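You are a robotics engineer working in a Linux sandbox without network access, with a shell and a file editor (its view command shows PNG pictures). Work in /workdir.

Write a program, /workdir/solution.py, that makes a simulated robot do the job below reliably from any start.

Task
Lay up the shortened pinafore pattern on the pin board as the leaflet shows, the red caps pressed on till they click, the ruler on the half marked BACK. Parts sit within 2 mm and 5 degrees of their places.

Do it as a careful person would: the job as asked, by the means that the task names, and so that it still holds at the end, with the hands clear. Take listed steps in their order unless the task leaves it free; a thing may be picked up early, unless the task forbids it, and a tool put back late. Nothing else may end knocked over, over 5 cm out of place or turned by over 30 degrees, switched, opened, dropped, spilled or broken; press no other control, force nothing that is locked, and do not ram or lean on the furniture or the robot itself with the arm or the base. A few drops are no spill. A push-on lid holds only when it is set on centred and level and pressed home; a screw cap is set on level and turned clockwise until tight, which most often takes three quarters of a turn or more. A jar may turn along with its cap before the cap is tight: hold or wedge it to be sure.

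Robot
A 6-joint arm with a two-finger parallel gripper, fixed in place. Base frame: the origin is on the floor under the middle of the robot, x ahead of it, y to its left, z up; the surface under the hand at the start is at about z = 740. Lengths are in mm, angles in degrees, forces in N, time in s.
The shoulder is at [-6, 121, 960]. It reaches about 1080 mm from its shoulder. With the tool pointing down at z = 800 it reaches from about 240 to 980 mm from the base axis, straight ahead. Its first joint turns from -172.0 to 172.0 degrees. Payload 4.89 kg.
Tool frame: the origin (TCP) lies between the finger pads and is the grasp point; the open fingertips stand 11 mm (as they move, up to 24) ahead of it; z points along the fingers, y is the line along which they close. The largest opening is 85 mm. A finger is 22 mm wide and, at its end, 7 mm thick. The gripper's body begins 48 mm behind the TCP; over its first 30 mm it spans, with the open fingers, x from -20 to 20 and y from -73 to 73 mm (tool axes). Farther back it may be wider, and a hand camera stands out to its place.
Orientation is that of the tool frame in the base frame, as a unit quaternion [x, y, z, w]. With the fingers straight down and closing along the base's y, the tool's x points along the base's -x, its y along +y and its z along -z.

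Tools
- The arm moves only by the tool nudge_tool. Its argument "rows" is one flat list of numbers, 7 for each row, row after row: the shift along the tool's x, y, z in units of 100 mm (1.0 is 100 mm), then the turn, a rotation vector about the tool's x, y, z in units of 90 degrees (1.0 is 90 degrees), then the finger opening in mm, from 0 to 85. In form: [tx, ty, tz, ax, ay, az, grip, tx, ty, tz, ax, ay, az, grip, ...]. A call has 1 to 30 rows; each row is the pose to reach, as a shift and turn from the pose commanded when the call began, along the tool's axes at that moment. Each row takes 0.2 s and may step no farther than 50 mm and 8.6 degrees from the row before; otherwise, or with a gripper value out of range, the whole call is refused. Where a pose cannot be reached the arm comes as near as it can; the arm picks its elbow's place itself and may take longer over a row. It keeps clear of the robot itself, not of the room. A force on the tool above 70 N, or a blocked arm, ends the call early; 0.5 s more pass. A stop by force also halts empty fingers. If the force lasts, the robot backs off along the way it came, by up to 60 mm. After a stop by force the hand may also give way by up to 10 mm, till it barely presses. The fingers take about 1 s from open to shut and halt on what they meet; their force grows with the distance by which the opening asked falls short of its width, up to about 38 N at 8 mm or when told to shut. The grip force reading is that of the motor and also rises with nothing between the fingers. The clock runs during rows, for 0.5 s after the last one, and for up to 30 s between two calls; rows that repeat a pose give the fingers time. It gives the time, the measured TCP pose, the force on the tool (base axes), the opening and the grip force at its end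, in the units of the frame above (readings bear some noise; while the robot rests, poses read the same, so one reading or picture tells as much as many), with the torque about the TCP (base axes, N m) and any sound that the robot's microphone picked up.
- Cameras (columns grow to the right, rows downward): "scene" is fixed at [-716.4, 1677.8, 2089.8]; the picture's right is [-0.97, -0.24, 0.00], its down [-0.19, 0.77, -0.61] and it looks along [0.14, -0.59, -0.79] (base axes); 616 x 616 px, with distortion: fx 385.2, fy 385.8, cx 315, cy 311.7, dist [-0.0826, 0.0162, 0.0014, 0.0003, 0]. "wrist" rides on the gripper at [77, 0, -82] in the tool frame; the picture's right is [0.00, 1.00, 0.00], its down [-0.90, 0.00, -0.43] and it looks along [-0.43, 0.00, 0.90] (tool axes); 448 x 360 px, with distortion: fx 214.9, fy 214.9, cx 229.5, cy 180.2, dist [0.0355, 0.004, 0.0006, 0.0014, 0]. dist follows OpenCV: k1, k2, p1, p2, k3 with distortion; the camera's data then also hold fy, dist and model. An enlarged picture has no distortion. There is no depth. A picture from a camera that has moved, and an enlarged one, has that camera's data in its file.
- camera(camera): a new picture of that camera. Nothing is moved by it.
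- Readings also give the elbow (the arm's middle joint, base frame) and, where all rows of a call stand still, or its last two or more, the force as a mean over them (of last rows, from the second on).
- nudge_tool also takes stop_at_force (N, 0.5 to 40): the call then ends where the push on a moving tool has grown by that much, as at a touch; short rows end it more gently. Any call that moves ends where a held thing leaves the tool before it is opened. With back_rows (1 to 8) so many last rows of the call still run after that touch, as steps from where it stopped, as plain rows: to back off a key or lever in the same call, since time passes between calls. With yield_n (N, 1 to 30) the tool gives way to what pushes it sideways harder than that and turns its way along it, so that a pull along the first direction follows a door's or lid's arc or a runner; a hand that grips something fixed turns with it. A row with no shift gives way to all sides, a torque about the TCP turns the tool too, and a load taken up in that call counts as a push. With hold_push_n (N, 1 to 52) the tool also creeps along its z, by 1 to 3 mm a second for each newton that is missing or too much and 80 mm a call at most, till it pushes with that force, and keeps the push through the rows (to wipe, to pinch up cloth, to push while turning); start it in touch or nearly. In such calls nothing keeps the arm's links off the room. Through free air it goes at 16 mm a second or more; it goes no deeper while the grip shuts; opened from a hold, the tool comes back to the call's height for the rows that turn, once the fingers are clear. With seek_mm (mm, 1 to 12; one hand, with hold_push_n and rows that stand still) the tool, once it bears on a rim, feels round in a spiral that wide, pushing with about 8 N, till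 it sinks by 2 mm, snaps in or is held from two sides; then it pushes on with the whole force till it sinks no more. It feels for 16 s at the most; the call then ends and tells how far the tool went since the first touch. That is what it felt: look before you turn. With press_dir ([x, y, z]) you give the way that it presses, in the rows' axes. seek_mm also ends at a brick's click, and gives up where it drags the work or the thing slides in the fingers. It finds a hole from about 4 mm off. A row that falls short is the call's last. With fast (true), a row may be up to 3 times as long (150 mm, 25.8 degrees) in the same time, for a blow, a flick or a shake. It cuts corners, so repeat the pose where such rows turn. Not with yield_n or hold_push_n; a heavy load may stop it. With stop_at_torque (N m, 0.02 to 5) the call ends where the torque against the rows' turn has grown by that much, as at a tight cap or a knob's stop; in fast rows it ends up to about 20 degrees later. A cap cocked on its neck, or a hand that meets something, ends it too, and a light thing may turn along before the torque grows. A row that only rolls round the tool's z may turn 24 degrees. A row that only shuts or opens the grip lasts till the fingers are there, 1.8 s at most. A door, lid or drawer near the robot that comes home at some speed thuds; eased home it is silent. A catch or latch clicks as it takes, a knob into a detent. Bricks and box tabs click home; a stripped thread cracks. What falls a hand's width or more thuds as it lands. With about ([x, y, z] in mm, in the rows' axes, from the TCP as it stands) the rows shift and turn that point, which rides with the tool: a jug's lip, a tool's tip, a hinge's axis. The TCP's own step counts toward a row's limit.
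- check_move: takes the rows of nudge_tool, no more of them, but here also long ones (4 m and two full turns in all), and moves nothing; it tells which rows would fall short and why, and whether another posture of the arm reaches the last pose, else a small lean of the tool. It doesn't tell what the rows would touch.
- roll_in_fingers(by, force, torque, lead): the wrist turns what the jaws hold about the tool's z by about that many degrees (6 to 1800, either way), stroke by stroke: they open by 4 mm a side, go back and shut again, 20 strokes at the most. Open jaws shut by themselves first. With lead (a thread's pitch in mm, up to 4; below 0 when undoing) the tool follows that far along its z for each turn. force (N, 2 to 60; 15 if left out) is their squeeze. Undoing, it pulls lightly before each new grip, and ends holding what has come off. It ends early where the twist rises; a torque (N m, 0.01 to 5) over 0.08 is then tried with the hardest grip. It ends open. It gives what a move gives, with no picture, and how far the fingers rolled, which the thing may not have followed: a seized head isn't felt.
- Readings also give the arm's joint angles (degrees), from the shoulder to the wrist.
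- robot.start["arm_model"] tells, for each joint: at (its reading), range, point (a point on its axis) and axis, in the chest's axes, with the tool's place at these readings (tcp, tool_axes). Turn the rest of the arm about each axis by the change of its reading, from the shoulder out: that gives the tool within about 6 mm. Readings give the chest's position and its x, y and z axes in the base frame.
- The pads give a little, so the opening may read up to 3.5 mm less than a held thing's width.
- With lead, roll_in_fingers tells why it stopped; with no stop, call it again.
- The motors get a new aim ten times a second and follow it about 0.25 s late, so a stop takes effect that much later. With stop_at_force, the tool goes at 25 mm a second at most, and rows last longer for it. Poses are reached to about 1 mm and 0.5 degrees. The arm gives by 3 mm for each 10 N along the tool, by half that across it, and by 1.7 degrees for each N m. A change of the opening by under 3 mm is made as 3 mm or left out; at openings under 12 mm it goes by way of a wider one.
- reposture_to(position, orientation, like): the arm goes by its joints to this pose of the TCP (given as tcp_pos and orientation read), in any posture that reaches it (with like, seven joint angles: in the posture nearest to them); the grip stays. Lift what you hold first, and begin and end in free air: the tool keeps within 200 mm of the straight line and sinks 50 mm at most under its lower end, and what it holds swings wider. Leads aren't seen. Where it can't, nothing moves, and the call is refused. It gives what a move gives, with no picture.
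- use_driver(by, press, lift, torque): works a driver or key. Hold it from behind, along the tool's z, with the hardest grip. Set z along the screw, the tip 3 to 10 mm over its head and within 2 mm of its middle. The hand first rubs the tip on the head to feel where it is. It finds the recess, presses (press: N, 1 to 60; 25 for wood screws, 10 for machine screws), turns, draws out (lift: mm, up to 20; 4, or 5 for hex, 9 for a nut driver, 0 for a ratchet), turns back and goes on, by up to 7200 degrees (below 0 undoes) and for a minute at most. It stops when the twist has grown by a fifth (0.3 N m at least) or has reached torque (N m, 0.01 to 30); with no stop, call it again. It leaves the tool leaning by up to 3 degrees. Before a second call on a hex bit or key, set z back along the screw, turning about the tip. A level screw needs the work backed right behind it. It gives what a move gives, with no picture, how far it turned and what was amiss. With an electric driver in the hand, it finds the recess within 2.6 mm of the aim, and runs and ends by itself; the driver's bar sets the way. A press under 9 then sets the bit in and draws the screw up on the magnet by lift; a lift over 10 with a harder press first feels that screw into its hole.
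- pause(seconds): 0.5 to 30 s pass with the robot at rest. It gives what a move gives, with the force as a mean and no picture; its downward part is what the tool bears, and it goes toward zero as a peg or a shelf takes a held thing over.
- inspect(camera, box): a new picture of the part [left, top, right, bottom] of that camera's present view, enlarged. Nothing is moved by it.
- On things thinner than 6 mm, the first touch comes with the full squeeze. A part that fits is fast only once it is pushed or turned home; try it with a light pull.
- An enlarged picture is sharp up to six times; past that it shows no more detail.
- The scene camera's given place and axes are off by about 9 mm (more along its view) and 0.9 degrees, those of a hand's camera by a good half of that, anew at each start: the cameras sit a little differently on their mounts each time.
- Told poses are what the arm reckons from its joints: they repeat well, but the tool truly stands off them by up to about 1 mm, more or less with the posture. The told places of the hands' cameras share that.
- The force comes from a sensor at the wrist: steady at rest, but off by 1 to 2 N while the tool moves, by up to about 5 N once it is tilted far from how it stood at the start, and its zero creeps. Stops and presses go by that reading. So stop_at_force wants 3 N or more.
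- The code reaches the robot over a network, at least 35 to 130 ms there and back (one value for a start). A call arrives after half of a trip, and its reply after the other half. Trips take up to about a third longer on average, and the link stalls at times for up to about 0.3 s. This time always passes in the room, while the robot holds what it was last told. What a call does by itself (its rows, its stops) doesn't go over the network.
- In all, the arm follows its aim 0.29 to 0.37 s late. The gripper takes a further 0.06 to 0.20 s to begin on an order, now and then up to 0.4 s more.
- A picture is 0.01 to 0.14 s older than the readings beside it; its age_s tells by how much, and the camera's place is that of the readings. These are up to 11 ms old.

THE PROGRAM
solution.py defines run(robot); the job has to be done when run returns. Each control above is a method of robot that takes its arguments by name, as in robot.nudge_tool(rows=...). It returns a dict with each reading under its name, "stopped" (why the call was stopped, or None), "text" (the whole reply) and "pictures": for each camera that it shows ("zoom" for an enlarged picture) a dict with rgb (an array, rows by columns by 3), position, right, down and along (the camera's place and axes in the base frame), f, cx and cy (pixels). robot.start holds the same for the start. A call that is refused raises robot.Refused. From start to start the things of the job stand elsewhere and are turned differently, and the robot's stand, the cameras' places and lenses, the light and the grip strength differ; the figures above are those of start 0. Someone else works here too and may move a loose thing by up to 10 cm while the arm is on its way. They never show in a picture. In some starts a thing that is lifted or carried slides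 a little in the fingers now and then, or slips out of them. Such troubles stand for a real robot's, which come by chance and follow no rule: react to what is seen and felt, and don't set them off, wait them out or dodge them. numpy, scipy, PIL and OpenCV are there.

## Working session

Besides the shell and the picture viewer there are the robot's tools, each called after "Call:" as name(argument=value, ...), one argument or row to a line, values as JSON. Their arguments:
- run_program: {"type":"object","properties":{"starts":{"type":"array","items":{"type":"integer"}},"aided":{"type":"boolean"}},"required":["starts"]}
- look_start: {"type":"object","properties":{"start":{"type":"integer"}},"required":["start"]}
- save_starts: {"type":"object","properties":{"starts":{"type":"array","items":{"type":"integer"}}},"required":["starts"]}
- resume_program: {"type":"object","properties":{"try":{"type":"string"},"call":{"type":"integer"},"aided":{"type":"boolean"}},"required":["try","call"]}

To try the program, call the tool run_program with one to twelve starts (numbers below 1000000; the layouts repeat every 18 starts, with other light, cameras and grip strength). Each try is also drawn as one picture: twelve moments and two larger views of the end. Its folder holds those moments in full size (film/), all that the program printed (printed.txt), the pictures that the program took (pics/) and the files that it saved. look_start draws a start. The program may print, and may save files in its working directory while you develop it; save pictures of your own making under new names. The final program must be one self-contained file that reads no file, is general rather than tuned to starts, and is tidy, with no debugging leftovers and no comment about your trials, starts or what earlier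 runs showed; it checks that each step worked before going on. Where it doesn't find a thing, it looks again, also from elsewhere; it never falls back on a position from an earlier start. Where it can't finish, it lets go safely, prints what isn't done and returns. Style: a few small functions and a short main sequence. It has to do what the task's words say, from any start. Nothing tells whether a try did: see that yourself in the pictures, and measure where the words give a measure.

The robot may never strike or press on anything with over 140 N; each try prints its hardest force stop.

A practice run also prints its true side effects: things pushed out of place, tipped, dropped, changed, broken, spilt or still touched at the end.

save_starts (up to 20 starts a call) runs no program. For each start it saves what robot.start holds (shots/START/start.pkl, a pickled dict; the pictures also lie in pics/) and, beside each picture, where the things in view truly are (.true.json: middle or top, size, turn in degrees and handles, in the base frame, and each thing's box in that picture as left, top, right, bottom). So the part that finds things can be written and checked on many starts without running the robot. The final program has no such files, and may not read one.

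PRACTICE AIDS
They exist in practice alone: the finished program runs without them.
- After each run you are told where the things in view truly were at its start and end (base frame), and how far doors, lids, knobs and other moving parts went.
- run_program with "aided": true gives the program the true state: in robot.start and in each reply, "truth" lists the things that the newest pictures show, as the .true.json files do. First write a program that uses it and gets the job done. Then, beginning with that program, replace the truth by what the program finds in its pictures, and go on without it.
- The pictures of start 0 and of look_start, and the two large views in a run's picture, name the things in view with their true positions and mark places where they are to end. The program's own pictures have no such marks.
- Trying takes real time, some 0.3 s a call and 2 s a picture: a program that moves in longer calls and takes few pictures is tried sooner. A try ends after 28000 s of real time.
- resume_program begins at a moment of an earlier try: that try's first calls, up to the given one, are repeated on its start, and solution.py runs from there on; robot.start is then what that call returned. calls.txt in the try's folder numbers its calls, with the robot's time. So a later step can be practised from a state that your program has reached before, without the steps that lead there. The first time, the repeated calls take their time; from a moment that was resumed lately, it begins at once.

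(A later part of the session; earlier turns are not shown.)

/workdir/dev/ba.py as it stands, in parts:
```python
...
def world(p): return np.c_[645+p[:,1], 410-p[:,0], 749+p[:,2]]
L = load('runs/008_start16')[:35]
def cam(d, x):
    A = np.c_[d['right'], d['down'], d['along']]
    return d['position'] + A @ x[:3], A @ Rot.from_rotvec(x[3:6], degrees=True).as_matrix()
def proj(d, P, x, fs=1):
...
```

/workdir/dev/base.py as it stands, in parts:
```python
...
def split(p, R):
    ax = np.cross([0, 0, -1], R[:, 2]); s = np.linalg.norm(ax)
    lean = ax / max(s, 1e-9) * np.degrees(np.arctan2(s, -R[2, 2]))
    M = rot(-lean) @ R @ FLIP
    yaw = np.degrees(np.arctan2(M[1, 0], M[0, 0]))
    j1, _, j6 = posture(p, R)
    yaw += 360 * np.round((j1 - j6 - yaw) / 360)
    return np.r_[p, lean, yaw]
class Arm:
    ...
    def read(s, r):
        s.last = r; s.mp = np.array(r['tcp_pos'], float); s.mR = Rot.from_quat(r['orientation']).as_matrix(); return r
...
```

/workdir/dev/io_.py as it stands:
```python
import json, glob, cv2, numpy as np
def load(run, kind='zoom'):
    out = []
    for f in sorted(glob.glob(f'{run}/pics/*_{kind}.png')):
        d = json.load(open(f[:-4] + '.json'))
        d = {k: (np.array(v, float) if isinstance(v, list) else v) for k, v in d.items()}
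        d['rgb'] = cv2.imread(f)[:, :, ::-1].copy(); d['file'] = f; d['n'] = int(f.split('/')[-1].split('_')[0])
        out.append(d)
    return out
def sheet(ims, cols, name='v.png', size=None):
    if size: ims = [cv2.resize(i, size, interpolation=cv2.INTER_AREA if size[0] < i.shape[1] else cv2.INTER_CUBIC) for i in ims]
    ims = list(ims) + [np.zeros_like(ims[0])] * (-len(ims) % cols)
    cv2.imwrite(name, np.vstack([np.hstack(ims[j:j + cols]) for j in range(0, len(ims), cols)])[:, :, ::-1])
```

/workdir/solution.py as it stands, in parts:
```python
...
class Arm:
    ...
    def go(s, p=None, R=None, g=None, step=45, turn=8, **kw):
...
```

```bash
cd /workdir; cat > dev/outl.py <<'EOF'
import sys; sys.path.insert(0,'dev')
from io_ import *
np.set_printoptions(precision=1, suppress=True, linewidth=200)
L = load('runs/007_start6')[12:]
T1,T2,I1,I2,O1,O2 = np.array([[20,-0.4],[20,-36.4],[60.3,26.5],[97.7,-66.25],[80.3,41.0],[122.25,-62.85]])
M = np.array([-1,1])
S=8
out=[]
def fitc(p):
    A=np.c_[2*p,np.ones(len(p))]; s=np.linalg.lstsq(A,(p**2).sum(1),rcond=None)[0]; return s[:2], np.sqrt(s[2]+s[0]**2+s[1]**2)
for name,k,holes_px,pins,ch in (('back bodice',0,[(158,283),(250,231)],[T1,I1],0),('front bodice',6,[(202,270),(111,218)],[T1*M,I1*M],0),('front skirt',7,[(242,120),(70,175)],[T2*M,I2*M],0),('back strip',2,[(211,57),(211,298)],[O1,O2],1),('ruler',3,[(211,74),(211,289)],[I1,I2],2),('bar',4,[(285,145),(104,239)],[T1,T2],3)):
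    d=L[k]; im=d['rgb'][::-1,::-1].astype(np.float32)
    big=cv2.resize(im,None,fx=S,fy=S,interpolation=cv2.INTER_CUBIC)
    g=[big[...,0], big[...,0]-big[...,1], big[...,0]-big[...,1], big[...,0]-big[...,2]][ch]
    thr=[135,2,-18,55][ch]
    m=(g>thr).astype(np.uint8)
    if ch==3: m=cv2.morphologyEx(m,cv2.MORPH_CLOSE,np.ones((9,9)))
    if ch in (1,2): m=cv2.morphologyEx(m,cv2.MORPH_CLOSE,np.ones((13,13)))
    cs,h=cv2.findContours(m,cv2.RETR_CCOMP,cv2.CHAIN_APPROX_NONE)
    cs=[(c[:,0]+0.5)/S-0.5 for c in cs]
    hs=[]
    for p in holes_px:
        c=min([c for c in cs if len(c)>150],key=lambda c:np.linalg.norm(c.mean(0)-p)+abs(len(c)-300)*1e-3); hs.append(fitc(c))
    a=np.array([complex(c[0],-c[1]) for c,r in hs]); b=np.array([complex(*p) for p in pins])
    s=(b[1]-b[0])/(a[1]-a[0])
    to=lambda p:(lambda z:np.c_[z.real,z.imag])((p[:,0]-1j*p[:,1]-a[0])*s+b[0])
    print(name,'mm/px %.4f'%abs(s),'dist %.1f'%(abs(s)*d['f']),'hole d',[round(2*r*abs(s),2) for c,r in hs])
    c=max([c for c in cs if cv2.pointPolygonTest(c.astype(np.float32),tuple(map(float,holes_px[0])),False)>0],key=len)
    P=cv2.approxPolyDP(to(c).astype(np.float32),0.3,True)[:,0]
    print('  ',P.round(1).astype(float).round(1).tolist() if len(P)<40 else len(P))
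    # board-frame picture
    X,Y=np.meshgrid(np.arange(0,150,.25)*(1 if 'front' not in name else 1)-(150 if 'front' in name else 0),np.arange(120,-120,-.25))
    z=(X+1j*Y-b[0])/s+a[0]
    o=cv2.remap(im,z.real.astype(np.float32),(-z.imag).astype(np.float32),cv2.INTER_CUBIC).clip(0,255).astype(np.uint8)
    for v in range(0,600,40): o[::8,v]=(255,0,255)
    for v in range(0,960,40): o[v,::8]=(255,0,255)
    out.append(o)
sheet([out[0][:620,:400],out[1][:620,200:],out[2][340:,100:500],out[3][200:820,200:],out[4][200:820,130:530]],5)
EOF
python3 dev/outl.py
```

```text
back bodice mm/px 0.4626 dist 179.6 hole d [np.float64(6.08), np.float64(6.12)]
   [[26.1, 113.5], [23.6, 98.4], [21.9, 91.7], [19.5, 85.2], [17.1, 81.2], [14.3, 77.9], [9.5, 74.8], [4.4, 72.8], [3.8, 72.2], [4.0, -17.6], [6.2, -18.0], [77.7, -17.9], [78.0, -17.3], [60.2, 56.2], [51.3, 61.6], [47.5, 65.2], [44.8, 70.0], [43.3, 74.5], [42.0, 84.7], [41.8, 91.6], [43.0, 110.3], [42.4, 110.8]]
front bodice mm/px 0.4598 dist 178.5 hole d [np.float64(6.28), np.float64(6.3)]
   [[-26.2, 113.3], [-42.9, 110.3], [-41.8, 96.2], [-41.7, 86.6], [-42.2, 79.8], [-43.3, 74.3], [-44.9, 69.5], [-47.6, 65.1], [-51.1, 61.7], [-60.0, 56.3], [-77.8, -17.1], [-77.6, -17.6], [-5.5, -17.9], [-4.0, -17.3], [-4.1, 60.1], [-4.5, 60.7], [-8.9, 62.4], [-13.1, 64.8], [-16.8, 68.6], [-18.8, 72.6], [-20.6, 79.7], [-23.1, 99.9]]
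front skirt mm/px 0.4603 dist 178.7 hole d [np.float64(6.39), np.float64(6.26)]
   [[-90.5, -19.1], [-118.0, -87.4], [-90.5, -94.9], [-75.4, -98.1], [-60.6, -100.6], [-35.3, -102.9], [-4.2, -103.2], [-4.3, -19.1]]
back strip mm/px 0.4651 dist 180.6 hole d [np.float64(5.3), np.float64(5.37)]
   [[63.1, 53.9], [62.4, 52.6], [78.9, -16.6], [79.7, -17.5], [90.9, -17.6], [119.1, -86.8], [119.9, -87.0], [139.8, -79.0], [140.3, -77.8], [84.1, 61.2], [83.2, 61.9], [81.8, 61.6]]
ruler mm/px 0.4722 dist 183.3 hole d [np.float64(2.39), np.float64(4.19)]
   65
bar mm/px 0.1763 dist 151.1 hole d [np.float64(6.09), np.float64(6.06)]
   [[11.5, 9.6], [11.1, 9.3], [11.0, -46.1], [11.7, -46.5], [28.5, -46.4], [29.0, -45.8], [28.9, 9.2], [28.3, 9.6]]
```

View /workdir/v.png

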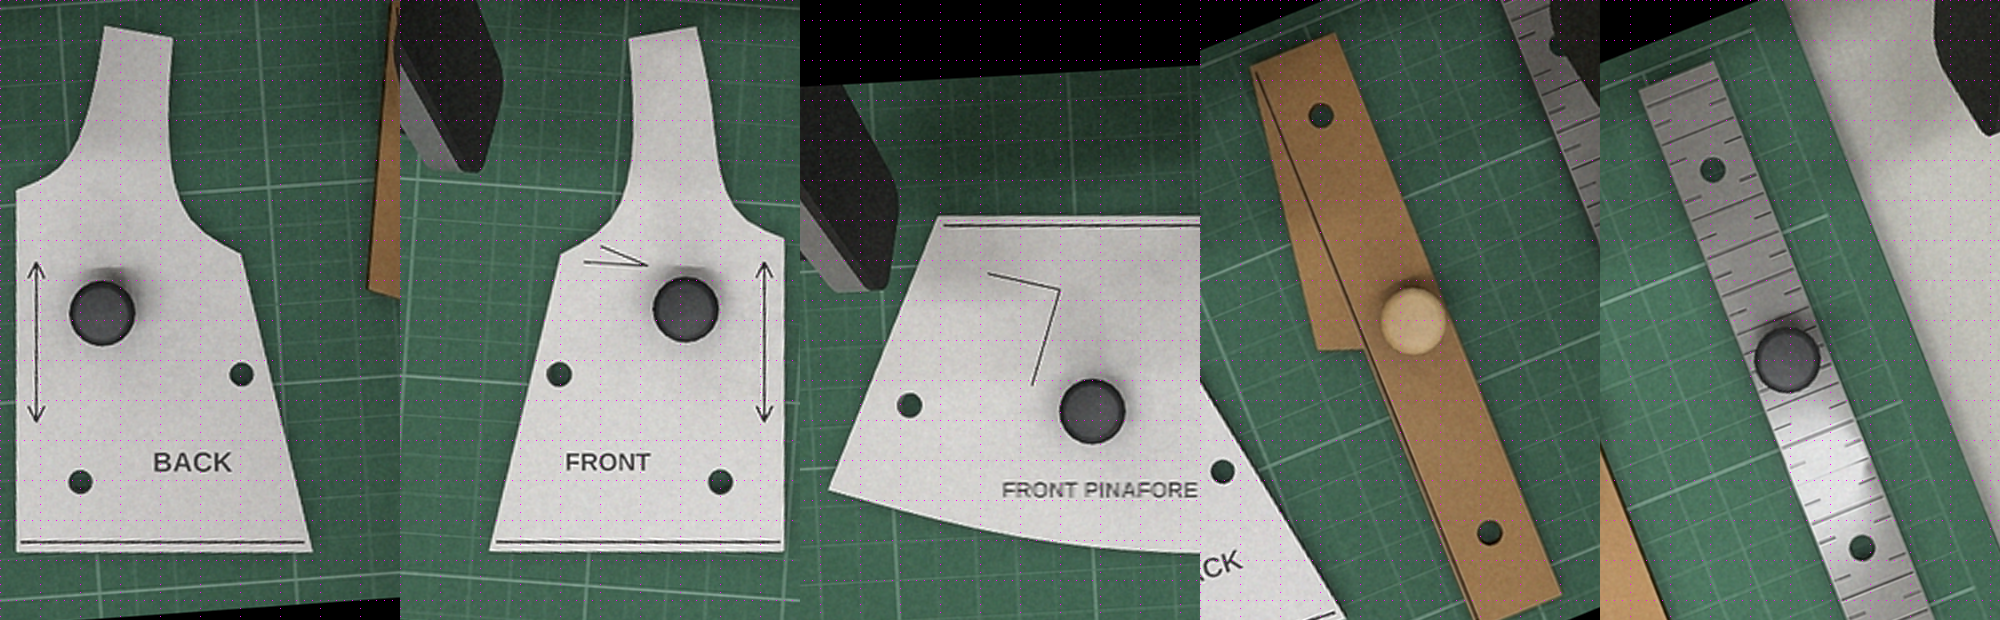

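```bash
mkdir -p /workdir/src; cd /workdir; cat > src/a_geom.py <<'EOF'
"""Lays up the shortened pinafore pattern on the pin board.

The hand camera finds the parts by their shapes and is calibrated on the board.
Each part is measured in the fingers against the pins before it is lowered, and
checked where it lies afterwards. Poses are 4 x 4 matrices; mm, degrees and N.
"""
import itertools

import cv2
import numpy as np
from scipy.spatial.transform import Rotation


class Trouble(Exception):
    """A step did not work out."""


# ---------------------------------------------------------------- poses

def pose(shift=(0, 0, 0), turn=(0, 0, 0)):
    """The pose with this origin and this rotation vector."""
    matrix = np.eye(4)
    matrix[:3, :3] = Rotation.from_rotvec(turn, degrees=True).as_matrix()
    matrix[:3, 3] = shift
    return matrix


def spin(x=0.0, y=0.0, z=0.0):
    return pose(turn=(x, y, z))


def turn_of(matrix):
    return Rotation.from_matrix(matrix[:3, :3]).as_rotvec(degrees=True)


def carry(matrix, points):
    return np.asarray(points, float) @ matrix[:3, :3].T + matrix[:3, 3]


def raised(matrix, height):
    return pose((0, 0, height)) @ matrix


def tilt_of(matrix):
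    return np.degrees(np.arccos(np.clip(matrix[2, 2], -1, 1)))


def bearing(vector):
    return np.degrees(np.arctan2(vector[1], vector[0]))


def unit(vectors):
    return vectors / np.maximum(np.linalg.norm(vectors, axis=-1, keepdims=True), 1e-9)


inv = np.linalg.inv


EOF
cat > src/b_shapes.py <<'EOF'
# ---------------------------------------------------------------- the kit
# Sizes are in the board's frame: the origin is the middle of its face, x runs
# towards the half marked BACK and y towards the shoulder straps.

def ring(radius, count, z=0.0, centre=(0, 0)):
    angles = np.arange(count) * 2 * np.pi / count
    return np.c_[centre[0] + radius * np.cos(angles), centre[1] + radius * np.sin(angles), np.full(count, z)]


def turned(profile, centre=(0, 0)):
    """Points on a round body with this profile of (radius, height)."""
    return np.vstack([ring(radius, 36, z, centre) for radius, z in profile])


def box(length, width, centre=(0, 0), yaw=0.0):
    corners = np.array([[-1, -1, 0], [1, -1, 0], [1, 1, 0], [-1, 1, 0]]) * [length / 2, width / 2, 0]
    return carry(pose((*centre, 0), (0, 0, yaw)), corners)[:, :2]


def along_outline(corners, pitch):
    """Evenly spaced points of a closed outline and its outward normals there."""
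    corners = np.array(corners, float)
    if cv2.contourArea(corners.astype(np.float32), True) < 0:
        corners = corners[::-1]
    points, normals = [], []
    for a, b in zip(corners, np.roll(corners, -1, axis=0)):
        count = max(1, round(np.linalg.norm(b - a) / pitch))
        points += [a + (b - a) * (i + 0.5) / count for i in range(count)]
        normals += [unit(b - a)[::-1] * [1, -1]] * count
    return np.array(points), np.array(normals)


class Shape:
    """A thing as the camera sees it: a plate with holes, and round bodies on it.

    Its own frame is the board's as it lies in its place, moved to `seat`.
    """

    def __init__(self, name, kind, seat, outline=None, thick=0.0, holes=(), bodies=(), pitch=2.5):
        self.name, self.kind, self.thick, self.bodies = name, kind, thick, list(bodies)
        self.seat = pose(seat)
        self.holes = np.array([(x - seat[0], y - seat[1], 0) for x, y in holes] or [(0, 0, 0)], float)
        self.rim = self.out = np.zeros((0, 3))
        self.outline = ring(CAP_RADIUS, 12)[:, :2]
        if outline is not None:
            self.outline = np.array(outline, float) - seat[:2]
            points, normals = along_outline(self.outline, pitch)
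            self.rim = np.c_[points, np.full(len(points), thick)]
            self.out = np.c_[normals, np.zeros(len(points))]
        self.outer = len(self.rim)
        for hole in self.holes[:len(holes)]:
            self.rim = np.vstack([self.rim, ring(HOLE_RADIUS, 14, thick, hole)])
            self.out = np.vstack([self.out, -ring(1, 14)])

    def edges(self, eye):
        """Points of the edges that show from `eye`, and the way the edges run there."""
        wall_shows = np.sum((eye - self.rim) * self.out, axis=1) > 0
        foot = wall_shows & (np.arange(len(self.rim)) < self.outer)
        runs = np.cross([0, 0, 1], self.out)
        points, ways = [self.rim, self.rim[foot] * [1, 1, 0]], [runs, runs[foot]]
        for body, lowest in self.bodies:
            hull = silhouette(body, eye)
            for a, b in zip(hull, np.roll(hull, -1, axis=0)):
                count = int(np.linalg.norm(b - a) / 1.5) + 1
                if max(a[2], b[2]) > lowest:
                    points.append(a + np.outer((np.arange(count) + 0.5) / count, b - a))
                    ways.append(np.tile(unit(b - a), (count, 1)))
        return np.vstack(points), np.vstack(ways)


def silhouette(body, eye):
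    """The points of a convex body that make its outline as seen from `eye`."""
    ahead = unit(body.mean(axis=0) - eye)
    across = np.linalg.svd(ahead[None])[2][1:]
    flat = (body - eye) @ across.T / ((body - eye) @ ahead)[:, None]
    return body[cv2.convexHull((flat * 1000).astype(np.float32), returnPoints=False)[:, 0]]


def mirrored(points, side):
    return [(side * x, y) for x, y in points]


HOLE_RADIUS, CAP_RADIUS, CAP_HEIGHT = 3.1, 8.0, 17.5
PLATE, BAR_THICK, BOARD_THICK, MAT_THICK, KNOB_TOP = 2.0, 8.0, 10.0, 9.0, 22.0
TALL_PINS, TALL = [(20, -0.4), (20, -36.4)], 26.5
INNER_PINS, INNER = [(60.3, 26.5), (97.7, -66.25)], 16.5
OUTER_PINS, OUTER = [(80.3, 41.0), (122.25, -62.85)], 14.4
PINS = [(side * x, y, top) for pins, top in ((TALL_PINS, TALL), (INNER_PINS, INNER), (OUTER_PINS, OUTER))
        for x, y in pins for side in (1, -1)]

ARMHOLE = [(4, -17.9), (78, -17.9), (60.1, 56.3), (51.2, 61.7), (47.5, 65.2), (44.8, 69.8), (43.3, 74.4),
           (42.1, 81), (41.7, 88), (41.8, 96), (43, 110.5), (26.1, 113.5), (23.4, 99.2)]
NECKLINE = {1: [(21.9, 91.7), (19.5, 85.2), (17.1, 81.2), (14.3, 77.9), (9.5, 74.8), (4, 72.6)],
            -1: [(20.6, 79.7), (18.8, 72.6), (16.8, 68.6), (13.1, 64.8), (8.9, 62.4), (4, 60.5)]}
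SKIRT = [(4, -19), (90.6, -19), (118.2, -87.5), (104, -91.6), (90.5, -95), (75.4, -98.2), (60.6, -100.6),
         (48, -102), (35.3, -103), (20, -103.4), (4, -103.4)]
STRIP = [(62.4, 53.3), (79.3, -17.4), (91.1, -17.4), (119.3, -87), (140.2, -78.5), (83.5, 61.8)]
KNOB = [(turned([(8, 17.5), (8, 20), (7.4, 21.4), (6, 22)]), 0)]
CAP = [(turned([(8, 0), (8, 15.5), (7.4, 16.9), (6, 17.5)]), -1)]

BOARD = Shape('pin board', 'board', (0, 0, -BOARD_THICK), box(320, 250), BOARD_THICK, pitch=5, bodies=[
    (turned([(2.5, BOARD_THICK + top - 8), (2.5, BOARD_THICK + top - 3), (1.25, BOARD_THICK + top)], (x, y))[::2],
     BOARD_THICK + top - 7) for x, y, top in PINS])


def the_parts():
    """The parts in the order of the leaflet's steps."""
    halves = (('front', -1), ('back', 1))
    parts = [Shape(f'{half} bodice', 'template', (side * 25.5, 41.6, 0), mirrored(ARMHOLE + NECKLINE[side], side),
                   PLATE, mirrored([TALL_PINS[0], INNER_PINS[0]], side), KNOB) for half, side in halves]
    parts += [Shape(f'{half} skirt', 'template', (side * 52, -67.8, 0), mirrored(SKIRT, side),
                    PLATE, mirrored([TALL_PINS[1], INNER_PINS[1]], side), KNOB) for half, side in halves]
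    parts += [Shape(f'{half} side strip', 'strip', (side * 103, -10.2, 0), mirrored(STRIP, side),
                    PLATE, mirrored(OUTER_PINS, side), KNOB) for half, side in halves]
    parts += [Shape(f'{half} joining bar', 'bar', (side * 20, -18.4, PLATE), box(18, 56, (side * 20, -18.4)),
                    BAR_THICK, mirrored(TALL_PINS, side), pitch=1.5) for half, side in halves]
    parts += [Shape(f'{half} {piece} cap', 'cap', (side * x, y, PLATE + BAR_THICK), bodies=CAP)
              for half, side in halves for piece, (x, y) in zip(('bodice', 'skirt'), TALL_PINS)]
    middle = np.mean(INNER_PINS, axis=0)
    return parts + [Shape('seam ruler', 'ruler', (*middle, PLATE), box(20, 150, middle, 22), PLATE, INNER_PINS, KNOB)]


EOF
cat > src/c_vision.py <<'EOF'
# ---------------------------------------------------------------- measuring in pictures

def fingertip(opening):
    """How far the fingertips stand ahead of the TCP at this opening."""
    return np.interp(opening, (0, 16, 30, 50, 70, 85), (24, 23.8, 23, 20.5, 16, 11))


class View:
    """An undistorted picture of the hand camera, with the hand's pose and opening."""

    def __init__(self, picture, tool, opening):
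        self.rgb = cv2.GaussianBlur(picture['rgb'].astype(np.float32), (0, 0), 0.7)
        self.f, self.centre = picture['f'], np.array([picture['cx'], picture['cy']])
        self.told = pose(picture['position'])
        axes = np.c_[picture['right'], picture['down'], picture['along']]
        self.told[:3, :3] = Rotation.from_matrix(axes).as_matrix()
        self.camera, self.tool, self.opening = self.told, tool, opening

    def project(self, points):
        local = carry(inv(self.camera), points)
        return self.centre + self.f * local[:, :2] / np.maximum(local[:, 2:], 1)

    def colours(self, pixels):
        pixels = pixels.astype(np.float32)
        return cv2.remap(self.rgb, pixels[..., 0], pixels[..., 1], cv2.INTER_LINEAR, borderMode=cv2.BORDER_REPLICATE)

    def shows(self, points):
        """Which points are inside the picture and not behind the gripper."""
        pixels = self.project(points)
        clear = np.all((pixels > 4) & (pixels < np.array(self.rgb.shape[1::-1]) - 5), axis=1)
        eye = carry(inv(self.tool), self.camera[:3, 3])
        rays = carry(inv(self.tool), points) - eye
        for x in (13, 6, 0, -6, -12):
            part = (x - eye[0]) / np.minimum(rays[:, 0], -1e-6)
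            y, back = abs(eye[1] + part * rays[:, 1]), fingertip(self.opening) - eye[2] - part * rays[:, 2]
            side = y - self.opening / 2
            finger = (back > -2) & (side > -1.5) & (side < 10 + 0.6 * np.maximum(back - 8, 0))
            clear &= ~((part < 1) & (finger | (back > 42) & (side < 45)))
        return clear


def inside(outline, points):
    """Which of the 2D points lie within the outline."""
    a, b = outline[:, None], np.roll(outline, -1, axis=0)[:, None]
    spans = (a[..., 1] > points[:, 1]) != (b[..., 1] > points[:, 1])
    share = (points[:, 1] - a[..., 1]) / np.where(spans, b[..., 1] - a[..., 1], 1)
    return np.sum(spans & (points[:, 0] < a[..., 0] + share * (b[..., 0] - a[..., 0])), axis=0) % 2 == 1


def covered(view, points, things):
    """Which points are hidden behind one of the (shape, pose) things."""
    hidden = np.zeros(len(points), bool)
    for shape, at in things:
        eye, local = carry(inv(at), view.camera[:3, 3]), carry(inv(at), points)
        layers = [(shape.outline * 1.05, z) for z in ((CAP_HEIGHT, 9, 0) if shape.kind == 'cap' else (shape.thick,))]
        for outline, z in layers + [(ring(9, 12)[:, :2], z) for z in (20, 10) if shape.bodies is KNOB]:
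            part = (z - eye[2]) / (local[:, 2] - eye[2])
            hidden |= (part < 1) & inside(outline, (eye + part[:, None] * (local - eye))[:, :2])
    return hidden


def edge_gaps(view, shape, at, reach, things=()):
    """Looks for the shape's edges within `reach` mm of where the pose puts them.

    Gives the edge points, the directions across the edges and how far off each
    edge was found; NaN where none was.
    """
    eye = view.camera[:3, 3]
    points, ways = shape.edges(carry(inv(at), eye))
    points, ways = carry(at, points), ways @ at[:3, :3].T
    keep = view.shows(points) & ~covered(view, points, things)
    points, ways = points[keep], ways[keep]
    if not len(points):
        return points, ways, np.zeros(0)
    across = unit(np.cross(points - eye, ways))
    pixels = view.project(points)
    run = unit(view.project(points + 0.1 * ways) - pixels)
    normal = run[:, ::-1] * [1, -1]
    scale = np.sum((view.project(points + 0.1 * across) - pixels) * normal, axis=1) * 10
    width = np.maximum(reach * abs(scale), 1.5)
    steps = np.arange(-np.ceil(width.max()) - 2, np.ceil(width.max()) + 2.1, 0.5)
    lines = pixels[:, None] + steps[:, None] * normal[:, None]
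    profile = sum(view.colours(lines + side * run[:, None]) for side in (-1.5, 0, 1.5)) / 3
    slope = np.linalg.norm(profile[:, 2:] - profile[:, :-2], axis=2)
    before, here, after, steps = slope[:, :-2], slope[:, 1:-1], slope[:, 2:], steps[2:-2]
    peaks = (here >= before) & (here > after) & (here > 4) & (abs(steps) <= width[:, None])
    merit = peaks * np.sqrt(here) * np.exp(-(steps / width[:, None]) ** 2)
    best = np.arange(len(points)), merit.argmax(axis=1)
    bend = np.maximum(2 * here - before - after, 1e-6)[best]
    gaps = (steps[best[1]] + 0.25 * (after - before)[best] / bend) / scale
    return points, across, np.where(peaks[best], gaps, np.nan)


def support(views, shape, at, things=(), within=0.5):
    """The share of the shape's visible edges that the pictures show in their place."""
    gaps = np.concatenate([edge_gaps(view, shape, at, within * 1.5, things)[2] for view in views])
    return np.sum(abs(gaps) < within) / max(len(gaps), 25)


def fit(views, shape, at, reach=4.0, slack=(20, 20, 20, 20, 20, 20), things=(), mount=None):
    """Moves the pose till the shape's edges lie on those in the pictures.

    `slack` is how far the pose may be off, along and about the base axes. With
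    `mount`, the camera's error on its mount is fitted too, and set in place.
    """
    first, size = at, 6 if mount is None else 12
    stiff = 1 / np.r_[slack[:3], np.radians(slack[3:]), 20, 20, 20, np.radians([2, 2, 2])][:size]
    for width in np.geomspace(reach, 0.7, 8).tolist() + [0.7]:
        drift = np.r_[at[:3, 3] - first[:3, 3], np.radians(turn_of(at @ inv(first))), np.zeros(6)][:size]
        rows, goals = [np.diag(stiff)], [-drift * stiff]
        for view in views:
            points, across, gaps = edge_gaps(view, shape, at, width, things)
            points, across, gaps = (values[np.isfinite(gaps)] for values in (points, across, gaps))
            weight = 1 / np.hypot(0.3 * width, gaps) / max(1, 1.5 * width) / 2
            axes, eye = view.camera[:3, :3], view.camera[:3, 3]
            slopes = np.c_[across, np.cross(points - at[:3, 3], across),
                           -across @ axes, -np.cross(points - eye, across) @ axes]
            rows.append(slopes[:, :size] * weight[:, None])
            goals.append(gaps * weight)
        step = np.linalg.lstsq(np.vstack(rows), np.concatenate(goals), rcond=None)[0]
        at = pose(at[:3, 3] + step[:3], np.degrees(step[3:6])) @ pose(-at[:3, 3]) @ at
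        if mount is not None:
            mount[:] = mount @ pose(step[6:9], np.degrees(step[9:]))
            for view in views:
                view.camera = view.told @ mount
    return at


EOF
cat > dev/dv.py <<'EOF'
import sys, glob
sys.path.insert(0, '/workdir/dev')
from io_ import *
for f in sorted(glob.glob('/workdir/src/[a-y]_*.py')): exec(compile(open(f).read(), f, 'exec'))
np.set_printoptions(precision=2, suppress=True, linewidth=170)
NOM = np.eye(4); NOM[:3,:3] = np.c_[[0,1,0],[-0.903,0,-0.4297],[-0.4297,0,0.903]]; NOM[:3,3] = [76.8,0,-81.2]
def mkview(d, mount=np.eye(4), opening=85):
    v = View(d, None, opening); v.tool = v.told @ inv(NOM); v.camera = v.told @ mount; v.n = d.get('n'); return v
def p6(T): return np.r_[T[:3,3], turn_of(T)]
def draw(v, items, k=2):
    im = cv2.resize(v.rgb.clip(0,255).astype(np.uint8), None, fx=k, fy=k, interpolation=cv2.INTER_CUBIC)
    for it in items:
        sh, at = it[:2]
        pts, ac, g = edge_gaps(v, sh, at, 0.75, it[2] if len(it) > 2 else ())
        if len(pts):
            for (x, y), e in zip(v.project(pts), g):
                cv2.circle(im, (int(round((x+.5)*k-.5)), int(round((y+.5)*k-.5))), 1, (0,255,255) if abs(e) < 0.5 else (255,0,255), -1)
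    return im
EOF
cat > dev/t1.py <<'EOF'
exec(open('/workdir/dev/dv.py').read())
m = pose((-3.29,1,-9.74),(-.04,-.01,.1))
V = [mkview(d, m) for d in load('runs/008_start16')[:35]] + [mkview(d, m) for d in load('runs/009_start16')[5:7]]
B = pose((645,410,749),(0,0,-89.75))
B = fit(V, BOARD, B, 3, mount=m); print(p6(B), p6(m), support(V, BOARD, B))
def lin(V, shape, at, f, names, reach=1.0):
    A=[];b=[]
    for v in V:
        p, ac, g = edge_gaps(v, shape, at, reach); ok=np.isfinite(g)
        if not ok.any(): continue
        l = carry(inv(at), p[ok]); n = ac[ok] @ at[:3,:3]
        A.append(np.array([np.sum(x*n,1) for x in f(l)]).T); b.append(g[ok])
    A=np.vstack(A); b=np.concatenate(b); w=np.ones(len(b))
    for i in range(10):
        x=np.linalg.lstsq(A*w[:,None],b*w,rcond=None)[0]; w=1/np.hypot(0.15,A@x-b)
    print({k:round(float(v),2) for k,v in zip(names,x)}, 'mad', np.median(abs(A@x-b)).round(3), len(b))
def f(l):
    rim = (abs(l[:,0])>159)|(abs(l[:,1])>124); top = rim&(l[:,2]>5)
    P=np.array(PINS); j=np.argmin(np.linalg.norm(l[:,None,:2]-P[None,:,:2],axis=2),1); rad=np.c_[unit(l[:,:2]-P[j,:2]),np.zeros(len(l))]
    tip=~rim&(l[:,2]>P[j,2]+9.5); sh=~rim&(l[:,2]<P[j,2]+7.1)
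    e=np.eye(3)
    return [rim[:,None]*e[0], rim[:,None]*e[1], top[:,None]*e[2], (rim&~top)[:,None]*e[2], (abs(l[:,0])>159)[:,None]*e[0]*np.sign(l[:,:1]), tip[:,None]*rad, sh[:,None]*rad, sh[:,None]*e[2], tip[:,None]*e[2]]
lin(V,BOARD,B,f,'rimx rimy topz botz halfx tipr shaftr shoulderz tipz'.split())
parts={p.name:p for p in the_parts()}
L=load('runs/009_start16'); S=[mkview(d,m) for d in L[:5]]
sk=fit(S[2:3],parts['back skirt'],pose((553,171,749),(0,0,-87)),6); print(p6(sk))
st=fit(S[3:4],parts['back side strip'],pose((703,98,749),(0,0,-112)),6); print(p6(st))
ru=fit(S[3:5],parts['seam ruler'],pose((705,42,749),(0,0,-112)),4); print(p6(ru))
cp=fit(S[0:2],parts['back skirt cap'],pose((448,45,757.5),(180,0,0)),4); print(p6(cp), tilt_of(cp))
sheet([draw(S[2],[(parts['back skirt'],sk)]),draw(S[3],[(parts['back side strip'],st),(parts['seam ruler'],ru)]),draw(S[1],[(parts['back skirt cap'],cp)]),draw(V[-2],[(BOARD,B)])],2)
EOF
python3 dev/t1.py
```

```text
[644.78 409.66 749.24  -0.48   0.47 -89.87] [-3.44  2.8  -9.21  0.39 -0.01  0.25] 0.8950050968399592
{'rimx': 0.04, 'rimy': -1.16, 'topz': -1.56, 'botz': 0.0, 'halfx': 1.75, 'tipr': -0.09, 'shaftr': -0.03, 'shoulderz': -0.59, 'tipz': 0.17} mad 0.128 1948
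[552.42 172.25 745.51  -3.17   1.04 -88.41]
[ 706.45  100.5   747.56    2.89    4.42 -113.06]
[ 715.4    37.69  742.57   -0.99   -2.71 -110.99]
[448.2   45.04 757.26 179.5   -7.86  -3.63] 177.66476930499837
```

View /workdir/v.png

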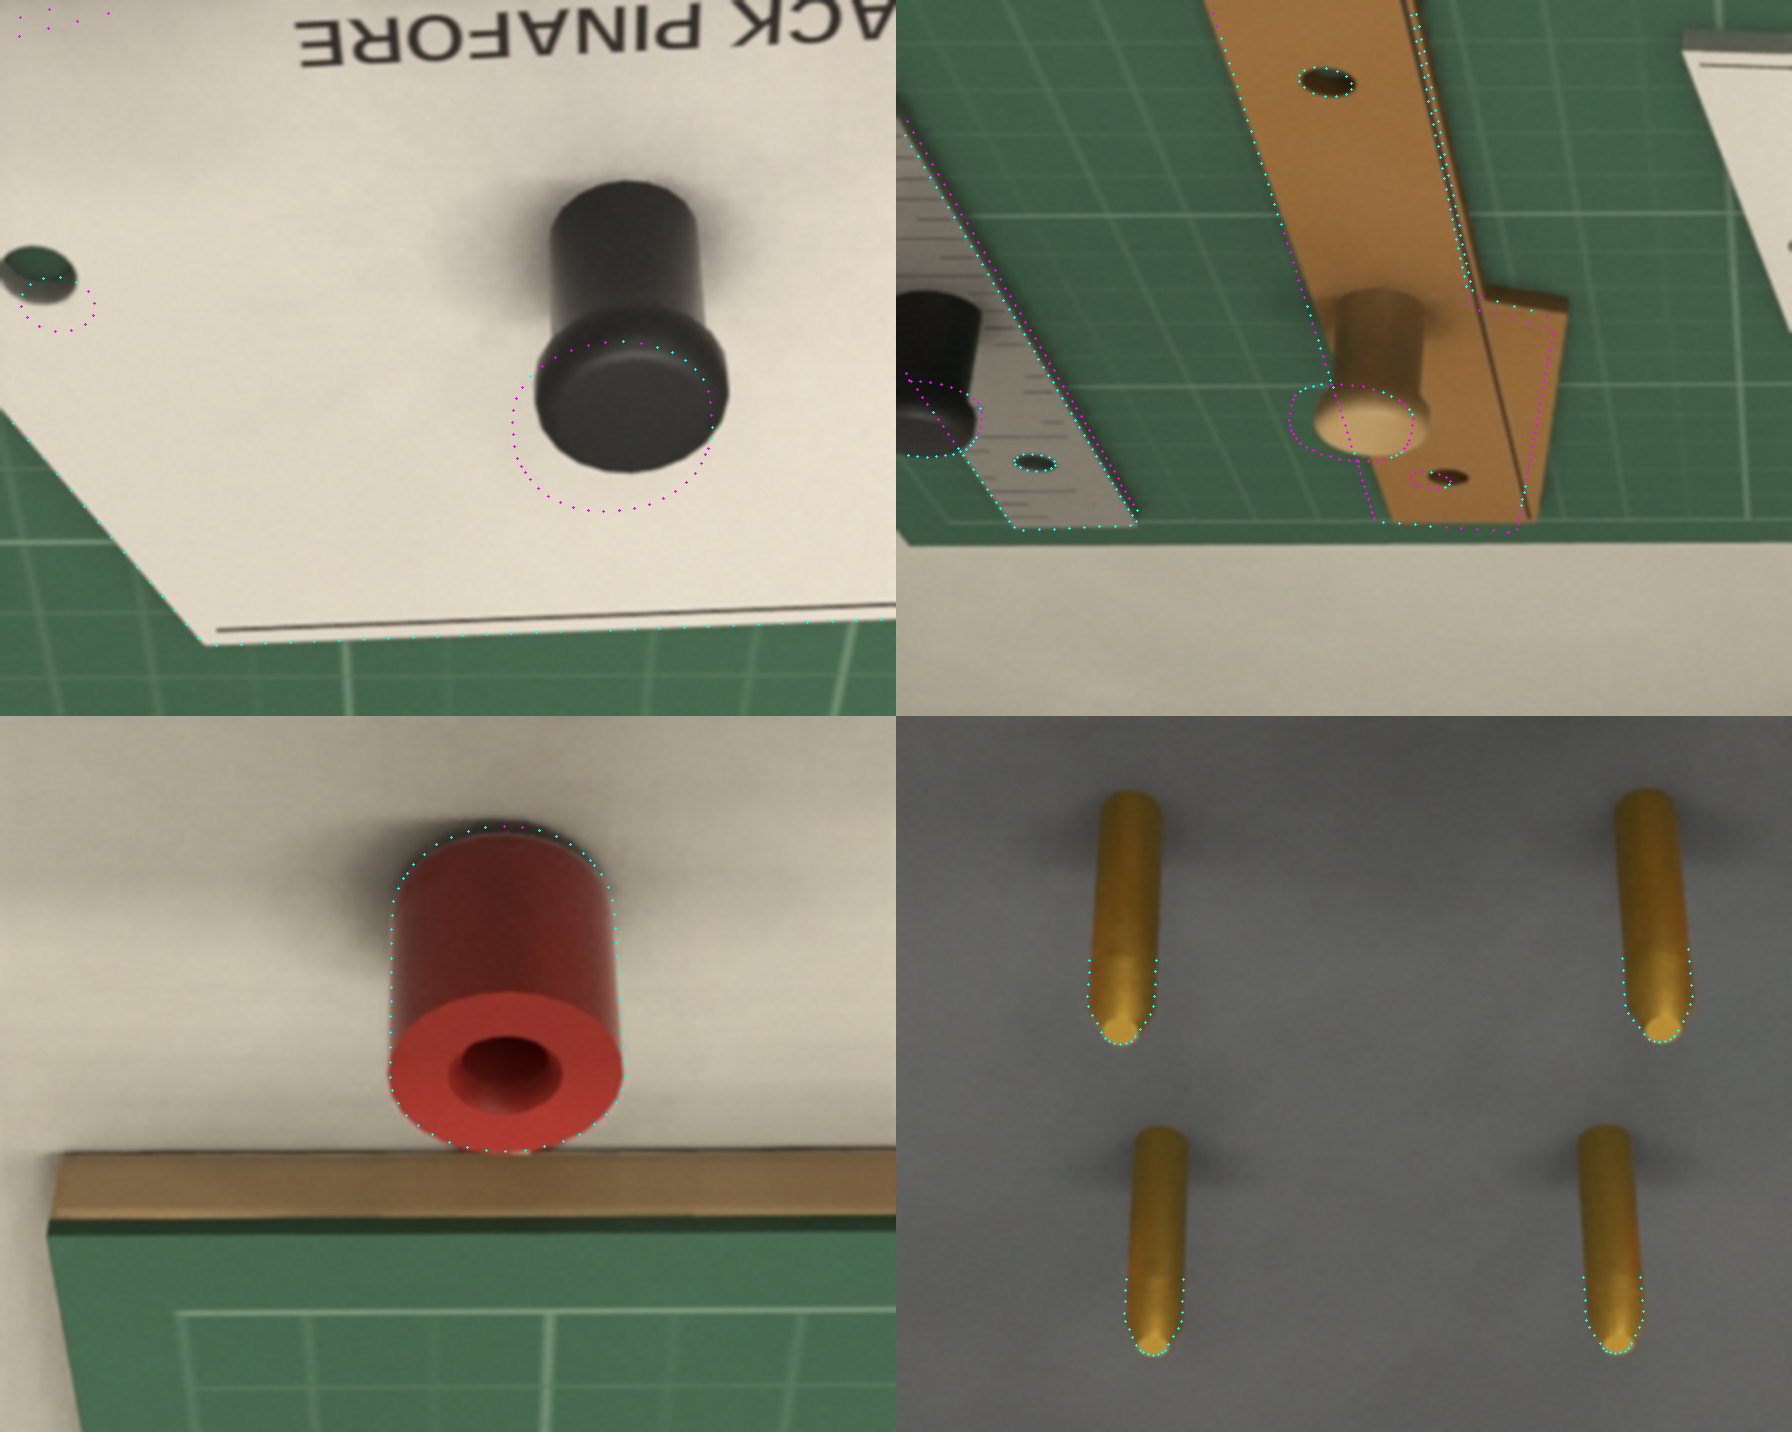

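```bash
cd /workdir; cat > src/d_arm.py <<'EOF'
# ---------------------------------------------------------------- the arm

SHOULDER, ARM_OFFSET, WRIST_LINK, HAND_LENGTH, FULL_STRETCH = np.array([60, 0, 960]), 134, 100, 242, 811
DOWNWARD = spin(y=180)


def posture(tool):
    """The first joint's angle, the arm's stretch and the last joint's angle at this pose."""
    wrist = tool[:3, 3] - HAND_LENGTH * tool[:3, 2] - SHOULDER
    first = np.arctan2(wrist[1], wrist[0]) - np.arcsin(min(1, ARM_OFFSET / np.hypot(*wrist[:2])))
    hinge = np.array([-np.sin(first), np.cos(first), 0])
    stretch = np.linalg.norm(wrist - ARM_OFFSET * hinge - WRIST_LINK * unit(np.cross(tool[:3, 2], hinge)))
    return np.degrees(first), stretch, bearing((hinge @ tool[:3, 1], hinge @ tool[:3, 0]))


def in_reach(tool):
    _, stretch, roll = posture(tool)
    return 240 < stretch < FULL_STRETCH and abs(roll) < 166


def coordinates(tool):
    """Position, lean and yaw of a pose; the yaw counts the way the last joint can go."""
    axis = np.cross([0, 0, -1], tool[:3, 2])
    lean = unit(axis) * (180 - tilt_of(tool))
    yaw = bearing((pose(turn=-lean) @ tool @ DOWNWARD)[:3, 0])
    first, _, roll = posture(tool)
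    return np.r_[tool[:3, 3], lean, yaw + 360 * round((first - roll - yaw) / 360)]


def from_coordinates(values):
    return pose(values[:3], values[3:6]) @ spin(z=values[6]) @ DOWNWARD


class Arm:
    """Moves the hand and takes its pictures."""

    def __init__(self, robot):
        self.robot, self.grip, self.heard = robot, 85.0, ''
        self.read(robot.start)
        self.lens = View(robot.start['pictures']['wrist'], self.at, self.opening)
        self.bracket = inv(self.at) @ self.lens.told
        self.mount = np.eye(4)

    def read(self, reply):
        self.at = pose(reply['tcp_pos'], Rotation.from_quat(reply['orientation']).as_rotvec(degrees=True))
        self.opening, self.force = reply['grip_width'], np.array(reply['wrist_force'])
        self.heard += reply['text']
        return reply

    def follow(self, poses, **options):
        """Goes through the poses in one call; tells whether the call was stopped."""
        steps = [inv(self.at) @ goal for goal in poses]
        rows = [float(value) for step in steps for value in (*step[:3, 3] / 100, *turn_of(step) / 90, self.grip)]
        return self.read(self.robot.nudge_tool(rows=rows, **options))['stopped'] is not None

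    def move(self, goal, step=40.0, **options):
        """Goes straight to the pose; tells whether it was stopped on the way."""
        for _ in range(8):
            start = coordinates(self.at)
            way = coordinates(goal) - start
            count = int(max(np.linalg.norm(way[:3]) / step, (np.linalg.norm(way[3:6]) + abs(way[6])) / 8)) + 1
            poses = [from_coordinates(start + way * (i + 1) / count) for i in range(min(count, 30))]
            if self.follow(poses, **options):
                return True
            if count <= 30:
                break
        return False

    def settle(self, goal):
        """Goes to the pose in free air, as closely as the joints allow."""
        for _ in range(3):
            if self.move(goal):
                raise Trouble('the hand met something on its way')
            if np.linalg.norm(self.at[:3, 3] - goal[:3, 3]) < 0.45:
                break
        if np.linalg.norm(self.at[:3, 3] - goal[:3, 3]) > 5:
            raise Trouble('the hand did not get to its place')

    def travel(self, goal, height):
        """Goes to the pose with the TCP no lower than `height` on the way across."""
        for waypoint in (self.at, goal):
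            if waypoint[2, 3] < height - 3 and self.move(raised(waypoint, height - waypoint[2, 3])):
                raise Trouble('the hand met something on its way')
        if self.move(goal) or np.linalg.norm(self.at[:3, 3] - goal[:3, 3]) > 15:
            raise Trouble('the hand did not get to its place')

    def set_grip(self, opening):
        self.grip = float(opening)
        self.follow([self.at] * 3)

    def rest(self):
        self.read(self.robot.pause(seconds=0.5))

    def look(self, points=None):
        """A picture that frames the points, or the camera's whole view."""
        size = np.array(self.lens.rgb.shape[1::-1], float)
        low, span = np.zeros(2), size
        if points is not None:
            self.lens.camera = self.at @ self.bracket @ self.mount
            pixels = np.clip(self.lens.project(points), 0, size)
            span = size * np.clip(np.max((np.ptp(pixels, axis=0) + 16) / size), 1 / 5, 1)
            low = np.clip((pixels.min(axis=0) + pixels.max(axis=0) - span) / 2, 0, size - span)
        reply = self.robot.inspect(camera='wrist', box=[int(value) for value in (*low, *(low + span))])
        view = View(reply['pictures']['zoom'], self.at, self.opening)
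        view.camera = view.told @ self.mount
        return view

    def viewpoint(self, target, distance, yaw=None, slant=11.0, aside=0.0):
        """A pose from which the camera sees the target clear of the fingers, more aslant if it is far."""
        yaw = bearing(target - SHOULDER) if yaw is None else yaw
        for angle in np.arange(slant, 60, 3):
            camera = pose(target, (0, 0, yaw)) @ spin(y=-angle) @ pose((0, aside, distance))
            tool = camera @ spin(y=11) @ DOWNWARD @ pose(-self.bracket[:3, 3])
            if in_reach(tool):
                return tool
        return None


EOF
cat > dev/build.sh <<'EOF'
#!/bin/bash
# usage: build.sh [appendix ...]
cd /workdir; cat src/[a-y]_*.py "$@" > solution.py
EOF
chmod +x dev/build.sh
cat > dev/x1.py <<'EOF'
import pickle
def run(robot):
    arm = Arm(robot); arm.mount = pose((-3.29,1,-9.74))
    out = {}
    def shot(key, P, r, dist, yaw=None, slant=11, aside=0):
        P = np.array(P, float); t = arm.viewpoint(P, dist, yaw, slant, aside)
        if t is None: print('none', key); return
        arm.travel(t, 860); arm.rest(); out.setdefault(key, []).append(arm.look(P + ring(r, 8)))
    for key, P, r in (('back bodice',(711,178,752),72),('back skirt',(553,163,752),65),('back side strip',(703,100,752),80),('seam ruler',(705,42,752),80),('front bodice',(711,642,752),72),('front skirt',(553,657,752),65),('front side strip',(703,718,752),80),('bar',(525,-76,745),32),('cap',(336,201,749),15)):
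        for yaw, slant, aside in ((None,11,70),(None,11,-70),(100,30,0),(-60,30,0)):
            shot(key, P, r, 180, yaw, slant, aside)
    for x in (-115,115):
        for y in (-150,150):
            for yaw, slant in ((None,20),(-70,25),(100,25)):
                shot('board', (645+x*0.75,410+y*0.75,760), 70, 200, yaw, slant)
    for v in sum(out.values(), []): v.rgb = v.rgb.round().astype(np.uint8)
    pickle.dump({k: [v.__dict__ for v in vs] for k, vs in out.items()}, open('views.pkl', 'wb'))
    arm.travel(pose((420, 420, 900), (0,0,0)) @ spin(z=-30) @ spin(y=0) @ DOWNWARD, 900)
    for g in (85, 56, 30, 16, 0):
        arm.set_grip(g); arm.rest(); print(g, arm.opening)
        arm.look()
        if g in (85, 16):
            c = robot.start['pictures']['scene']; d = arm.at[:3,3] + [0,0,90] - c['position']
            u, v = c['cx'] + c['f']*(d@c['right'])/(d@c['along']), c['cy'] + c['f']*(d@c['down'])/(d@c['along'])
            robot.inspect(camera='scene', box=[int(u-50), int(v-50), int(u+50), int(v+50)])
    for g in (56, 30, 16, 0):
        arm.set_grip(g)
        arm.settle(pose((420, 420, 775)) @ DOWNWARD)
        arm.move(raised(arm.at, -22), step=0.8, stop_at_force=4); z = arm.at[2,3]; f = arm.force; arm.rest()
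        print('touch', g, arm.opening, z, f, arm.at[2,3], arm.force)
        arm.move(raised(arm.at, 15))
EOF
dev/build.sh dev/x1.py
```

```text
(no output)
```

Call:
run_program(
  starts=[16],
  aided=true,
)

```text
start 16: the program ran to its end; ended at 333 s after 246 calls; force stops 0; side effects: none; picture: runs/010_start16/film.png
truly, at the start (base frame, mm): pin board middle [645.0, 410.0, 767.0], turned -90.0 degrees; back bodice template middle [711.0, 178.0, 760.0], turned -94.0 degrees; back skirt template middle [553.0, 163.0, 760.0], turned -87.0 degrees; back side strip middle [703.0, 104.0, 760.0], turned -112.0 degrees; joining bar middle [525.0, -76.0, 744.0], turned -75.0 degrees; front bodice template middle [711.0, 642.0, 760.0], turned -86.0 degrees; front skirt template middle [553.0, 657.0, 760.0], turned -93.0 degrees; front side strip middle [703.0, 715.0, 760.0], turned -68.0 degrees; joining bar middle [325.0, 698.0, 744.0], turned -172.0 degrees; seam ruler middle [705.0, 42.0, 760.0], turned -90.0 degrees; press cap middle [448.0, 45.0, 749.0], turned -17.0 degrees
truly, at the end (base frame, mm): pin board middle [645.0, 410.0, 767.0], turned -90.0 degrees; back bodice template middle [711.0, 178.0, 760.0], turned -94.0 degrees; back skirt template middle [553.0, 163.0, 760.0], turned -87.0 degrees; back side strip middle [703.0, 104.0, 760.0], turned -112.0 degrees; joining bar middle [525.0, -76.0, 744.0], turned -75.0 degrees; front bodice template middle [711.0, 642.0, 760.0], turned -86.0 degrees; front skirt template middle [553.0, 657.0, 760.0], turned -93.0 degrees; front side strip middle [703.0, 715.0, 760.0], turned -68.0 degrees; joining bar middle [325.0, 698.0, 744.0], turned -172.0 degrees; seam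 ruler middle [705.0, 42.0, 760.0], turned -90.0 degrees; press cap middle [336.0, 201.0, 749.0], turned -21.0 degrees; press cap middle [448.0, 45.0, 749.0], turned -17.0 degrees; pattern work board middle [635.0, 410.0, 744.0], turned -90.0 degrees; brown carton back bottom flap middle [426.0, 335.0, 511.0], turned to 0.0 degrees (shut 90.0, open 0.0); brown carton front bottom flap middle [426.0, 485.0, 502.0], turned to 0.0 degrees (shut 90.0, open 0.0); brown carton left bottom flap middle [430.0, 520.0, 508.0], turned to 0.0 degrees (shut 90.0, open 0.0)
truly, parts that move: brown carton back bottom flap turns from 90 (shut) to 0 (open) degrees: 0 at the start, 0 to 0 on the way, 0 at the end; brown carton left bottom flap turns from 90 (shut) to 0 (open) degrees: 0 at the start, 0 to 0 on the way, 0 at the end; brown carton front bottom flap turns from 90 (shut) to 0 (open) degrees: 0 at the start, 0 to 0 on the way, 0 at the end
none front bodice
none front side strip
none cap
85 85.2
56 56.4
30 30.4
16 16.4
0 0.0
touch 56 56.4 759.8 [0.3 0.  0.9] 759.8 [0.1 0.  0.8]
touch 30 30.4 763.5 [0.3 0.3 0.6] 763.5 [0.3 0.4 0.6]
touch 16 16.4 764.4 [0.3 0.3 0.8] 764.4 [0.3 0.  0.5]
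touch 0 0.0 763.7 [0.4 0.3 1.5] 763.7 [0.4 0.1 1.7]
```

```bash
cd /workdir; python3 -c "
import sys; sys.path.insert(0,'dev')
from io_ import *
L=load('runs/010_start16')[-7:]; print([(d['n'],d['f'],d['rgb'].shape) for d in L]); sheet([d['rgb'] for d in [L[0],L[2],L[3],L[4],L[6]]],5,name='a.png',size=(384,308)); sheet([L[1]['rgb'],L[5]['rgb']],2,name='b.png',size=(960,960))
cv2.imwrite('v.png',np.vstack([cv2.imread('a.png'),cv2.imread('b.png')[100:800]]))"
```

```text
[(238, 219.4, (358, 448, 3)), (239, 2144.9, (616, 616, 3)), (242, 219.4, (358, 448, 3)), (246, 219.4, (358, 448, 3)), (249, 219.4, (358, 448, 3)), (250, 2144.9, (616, 616, 3)), (253, 219.4, (358, 448, 3))]
```

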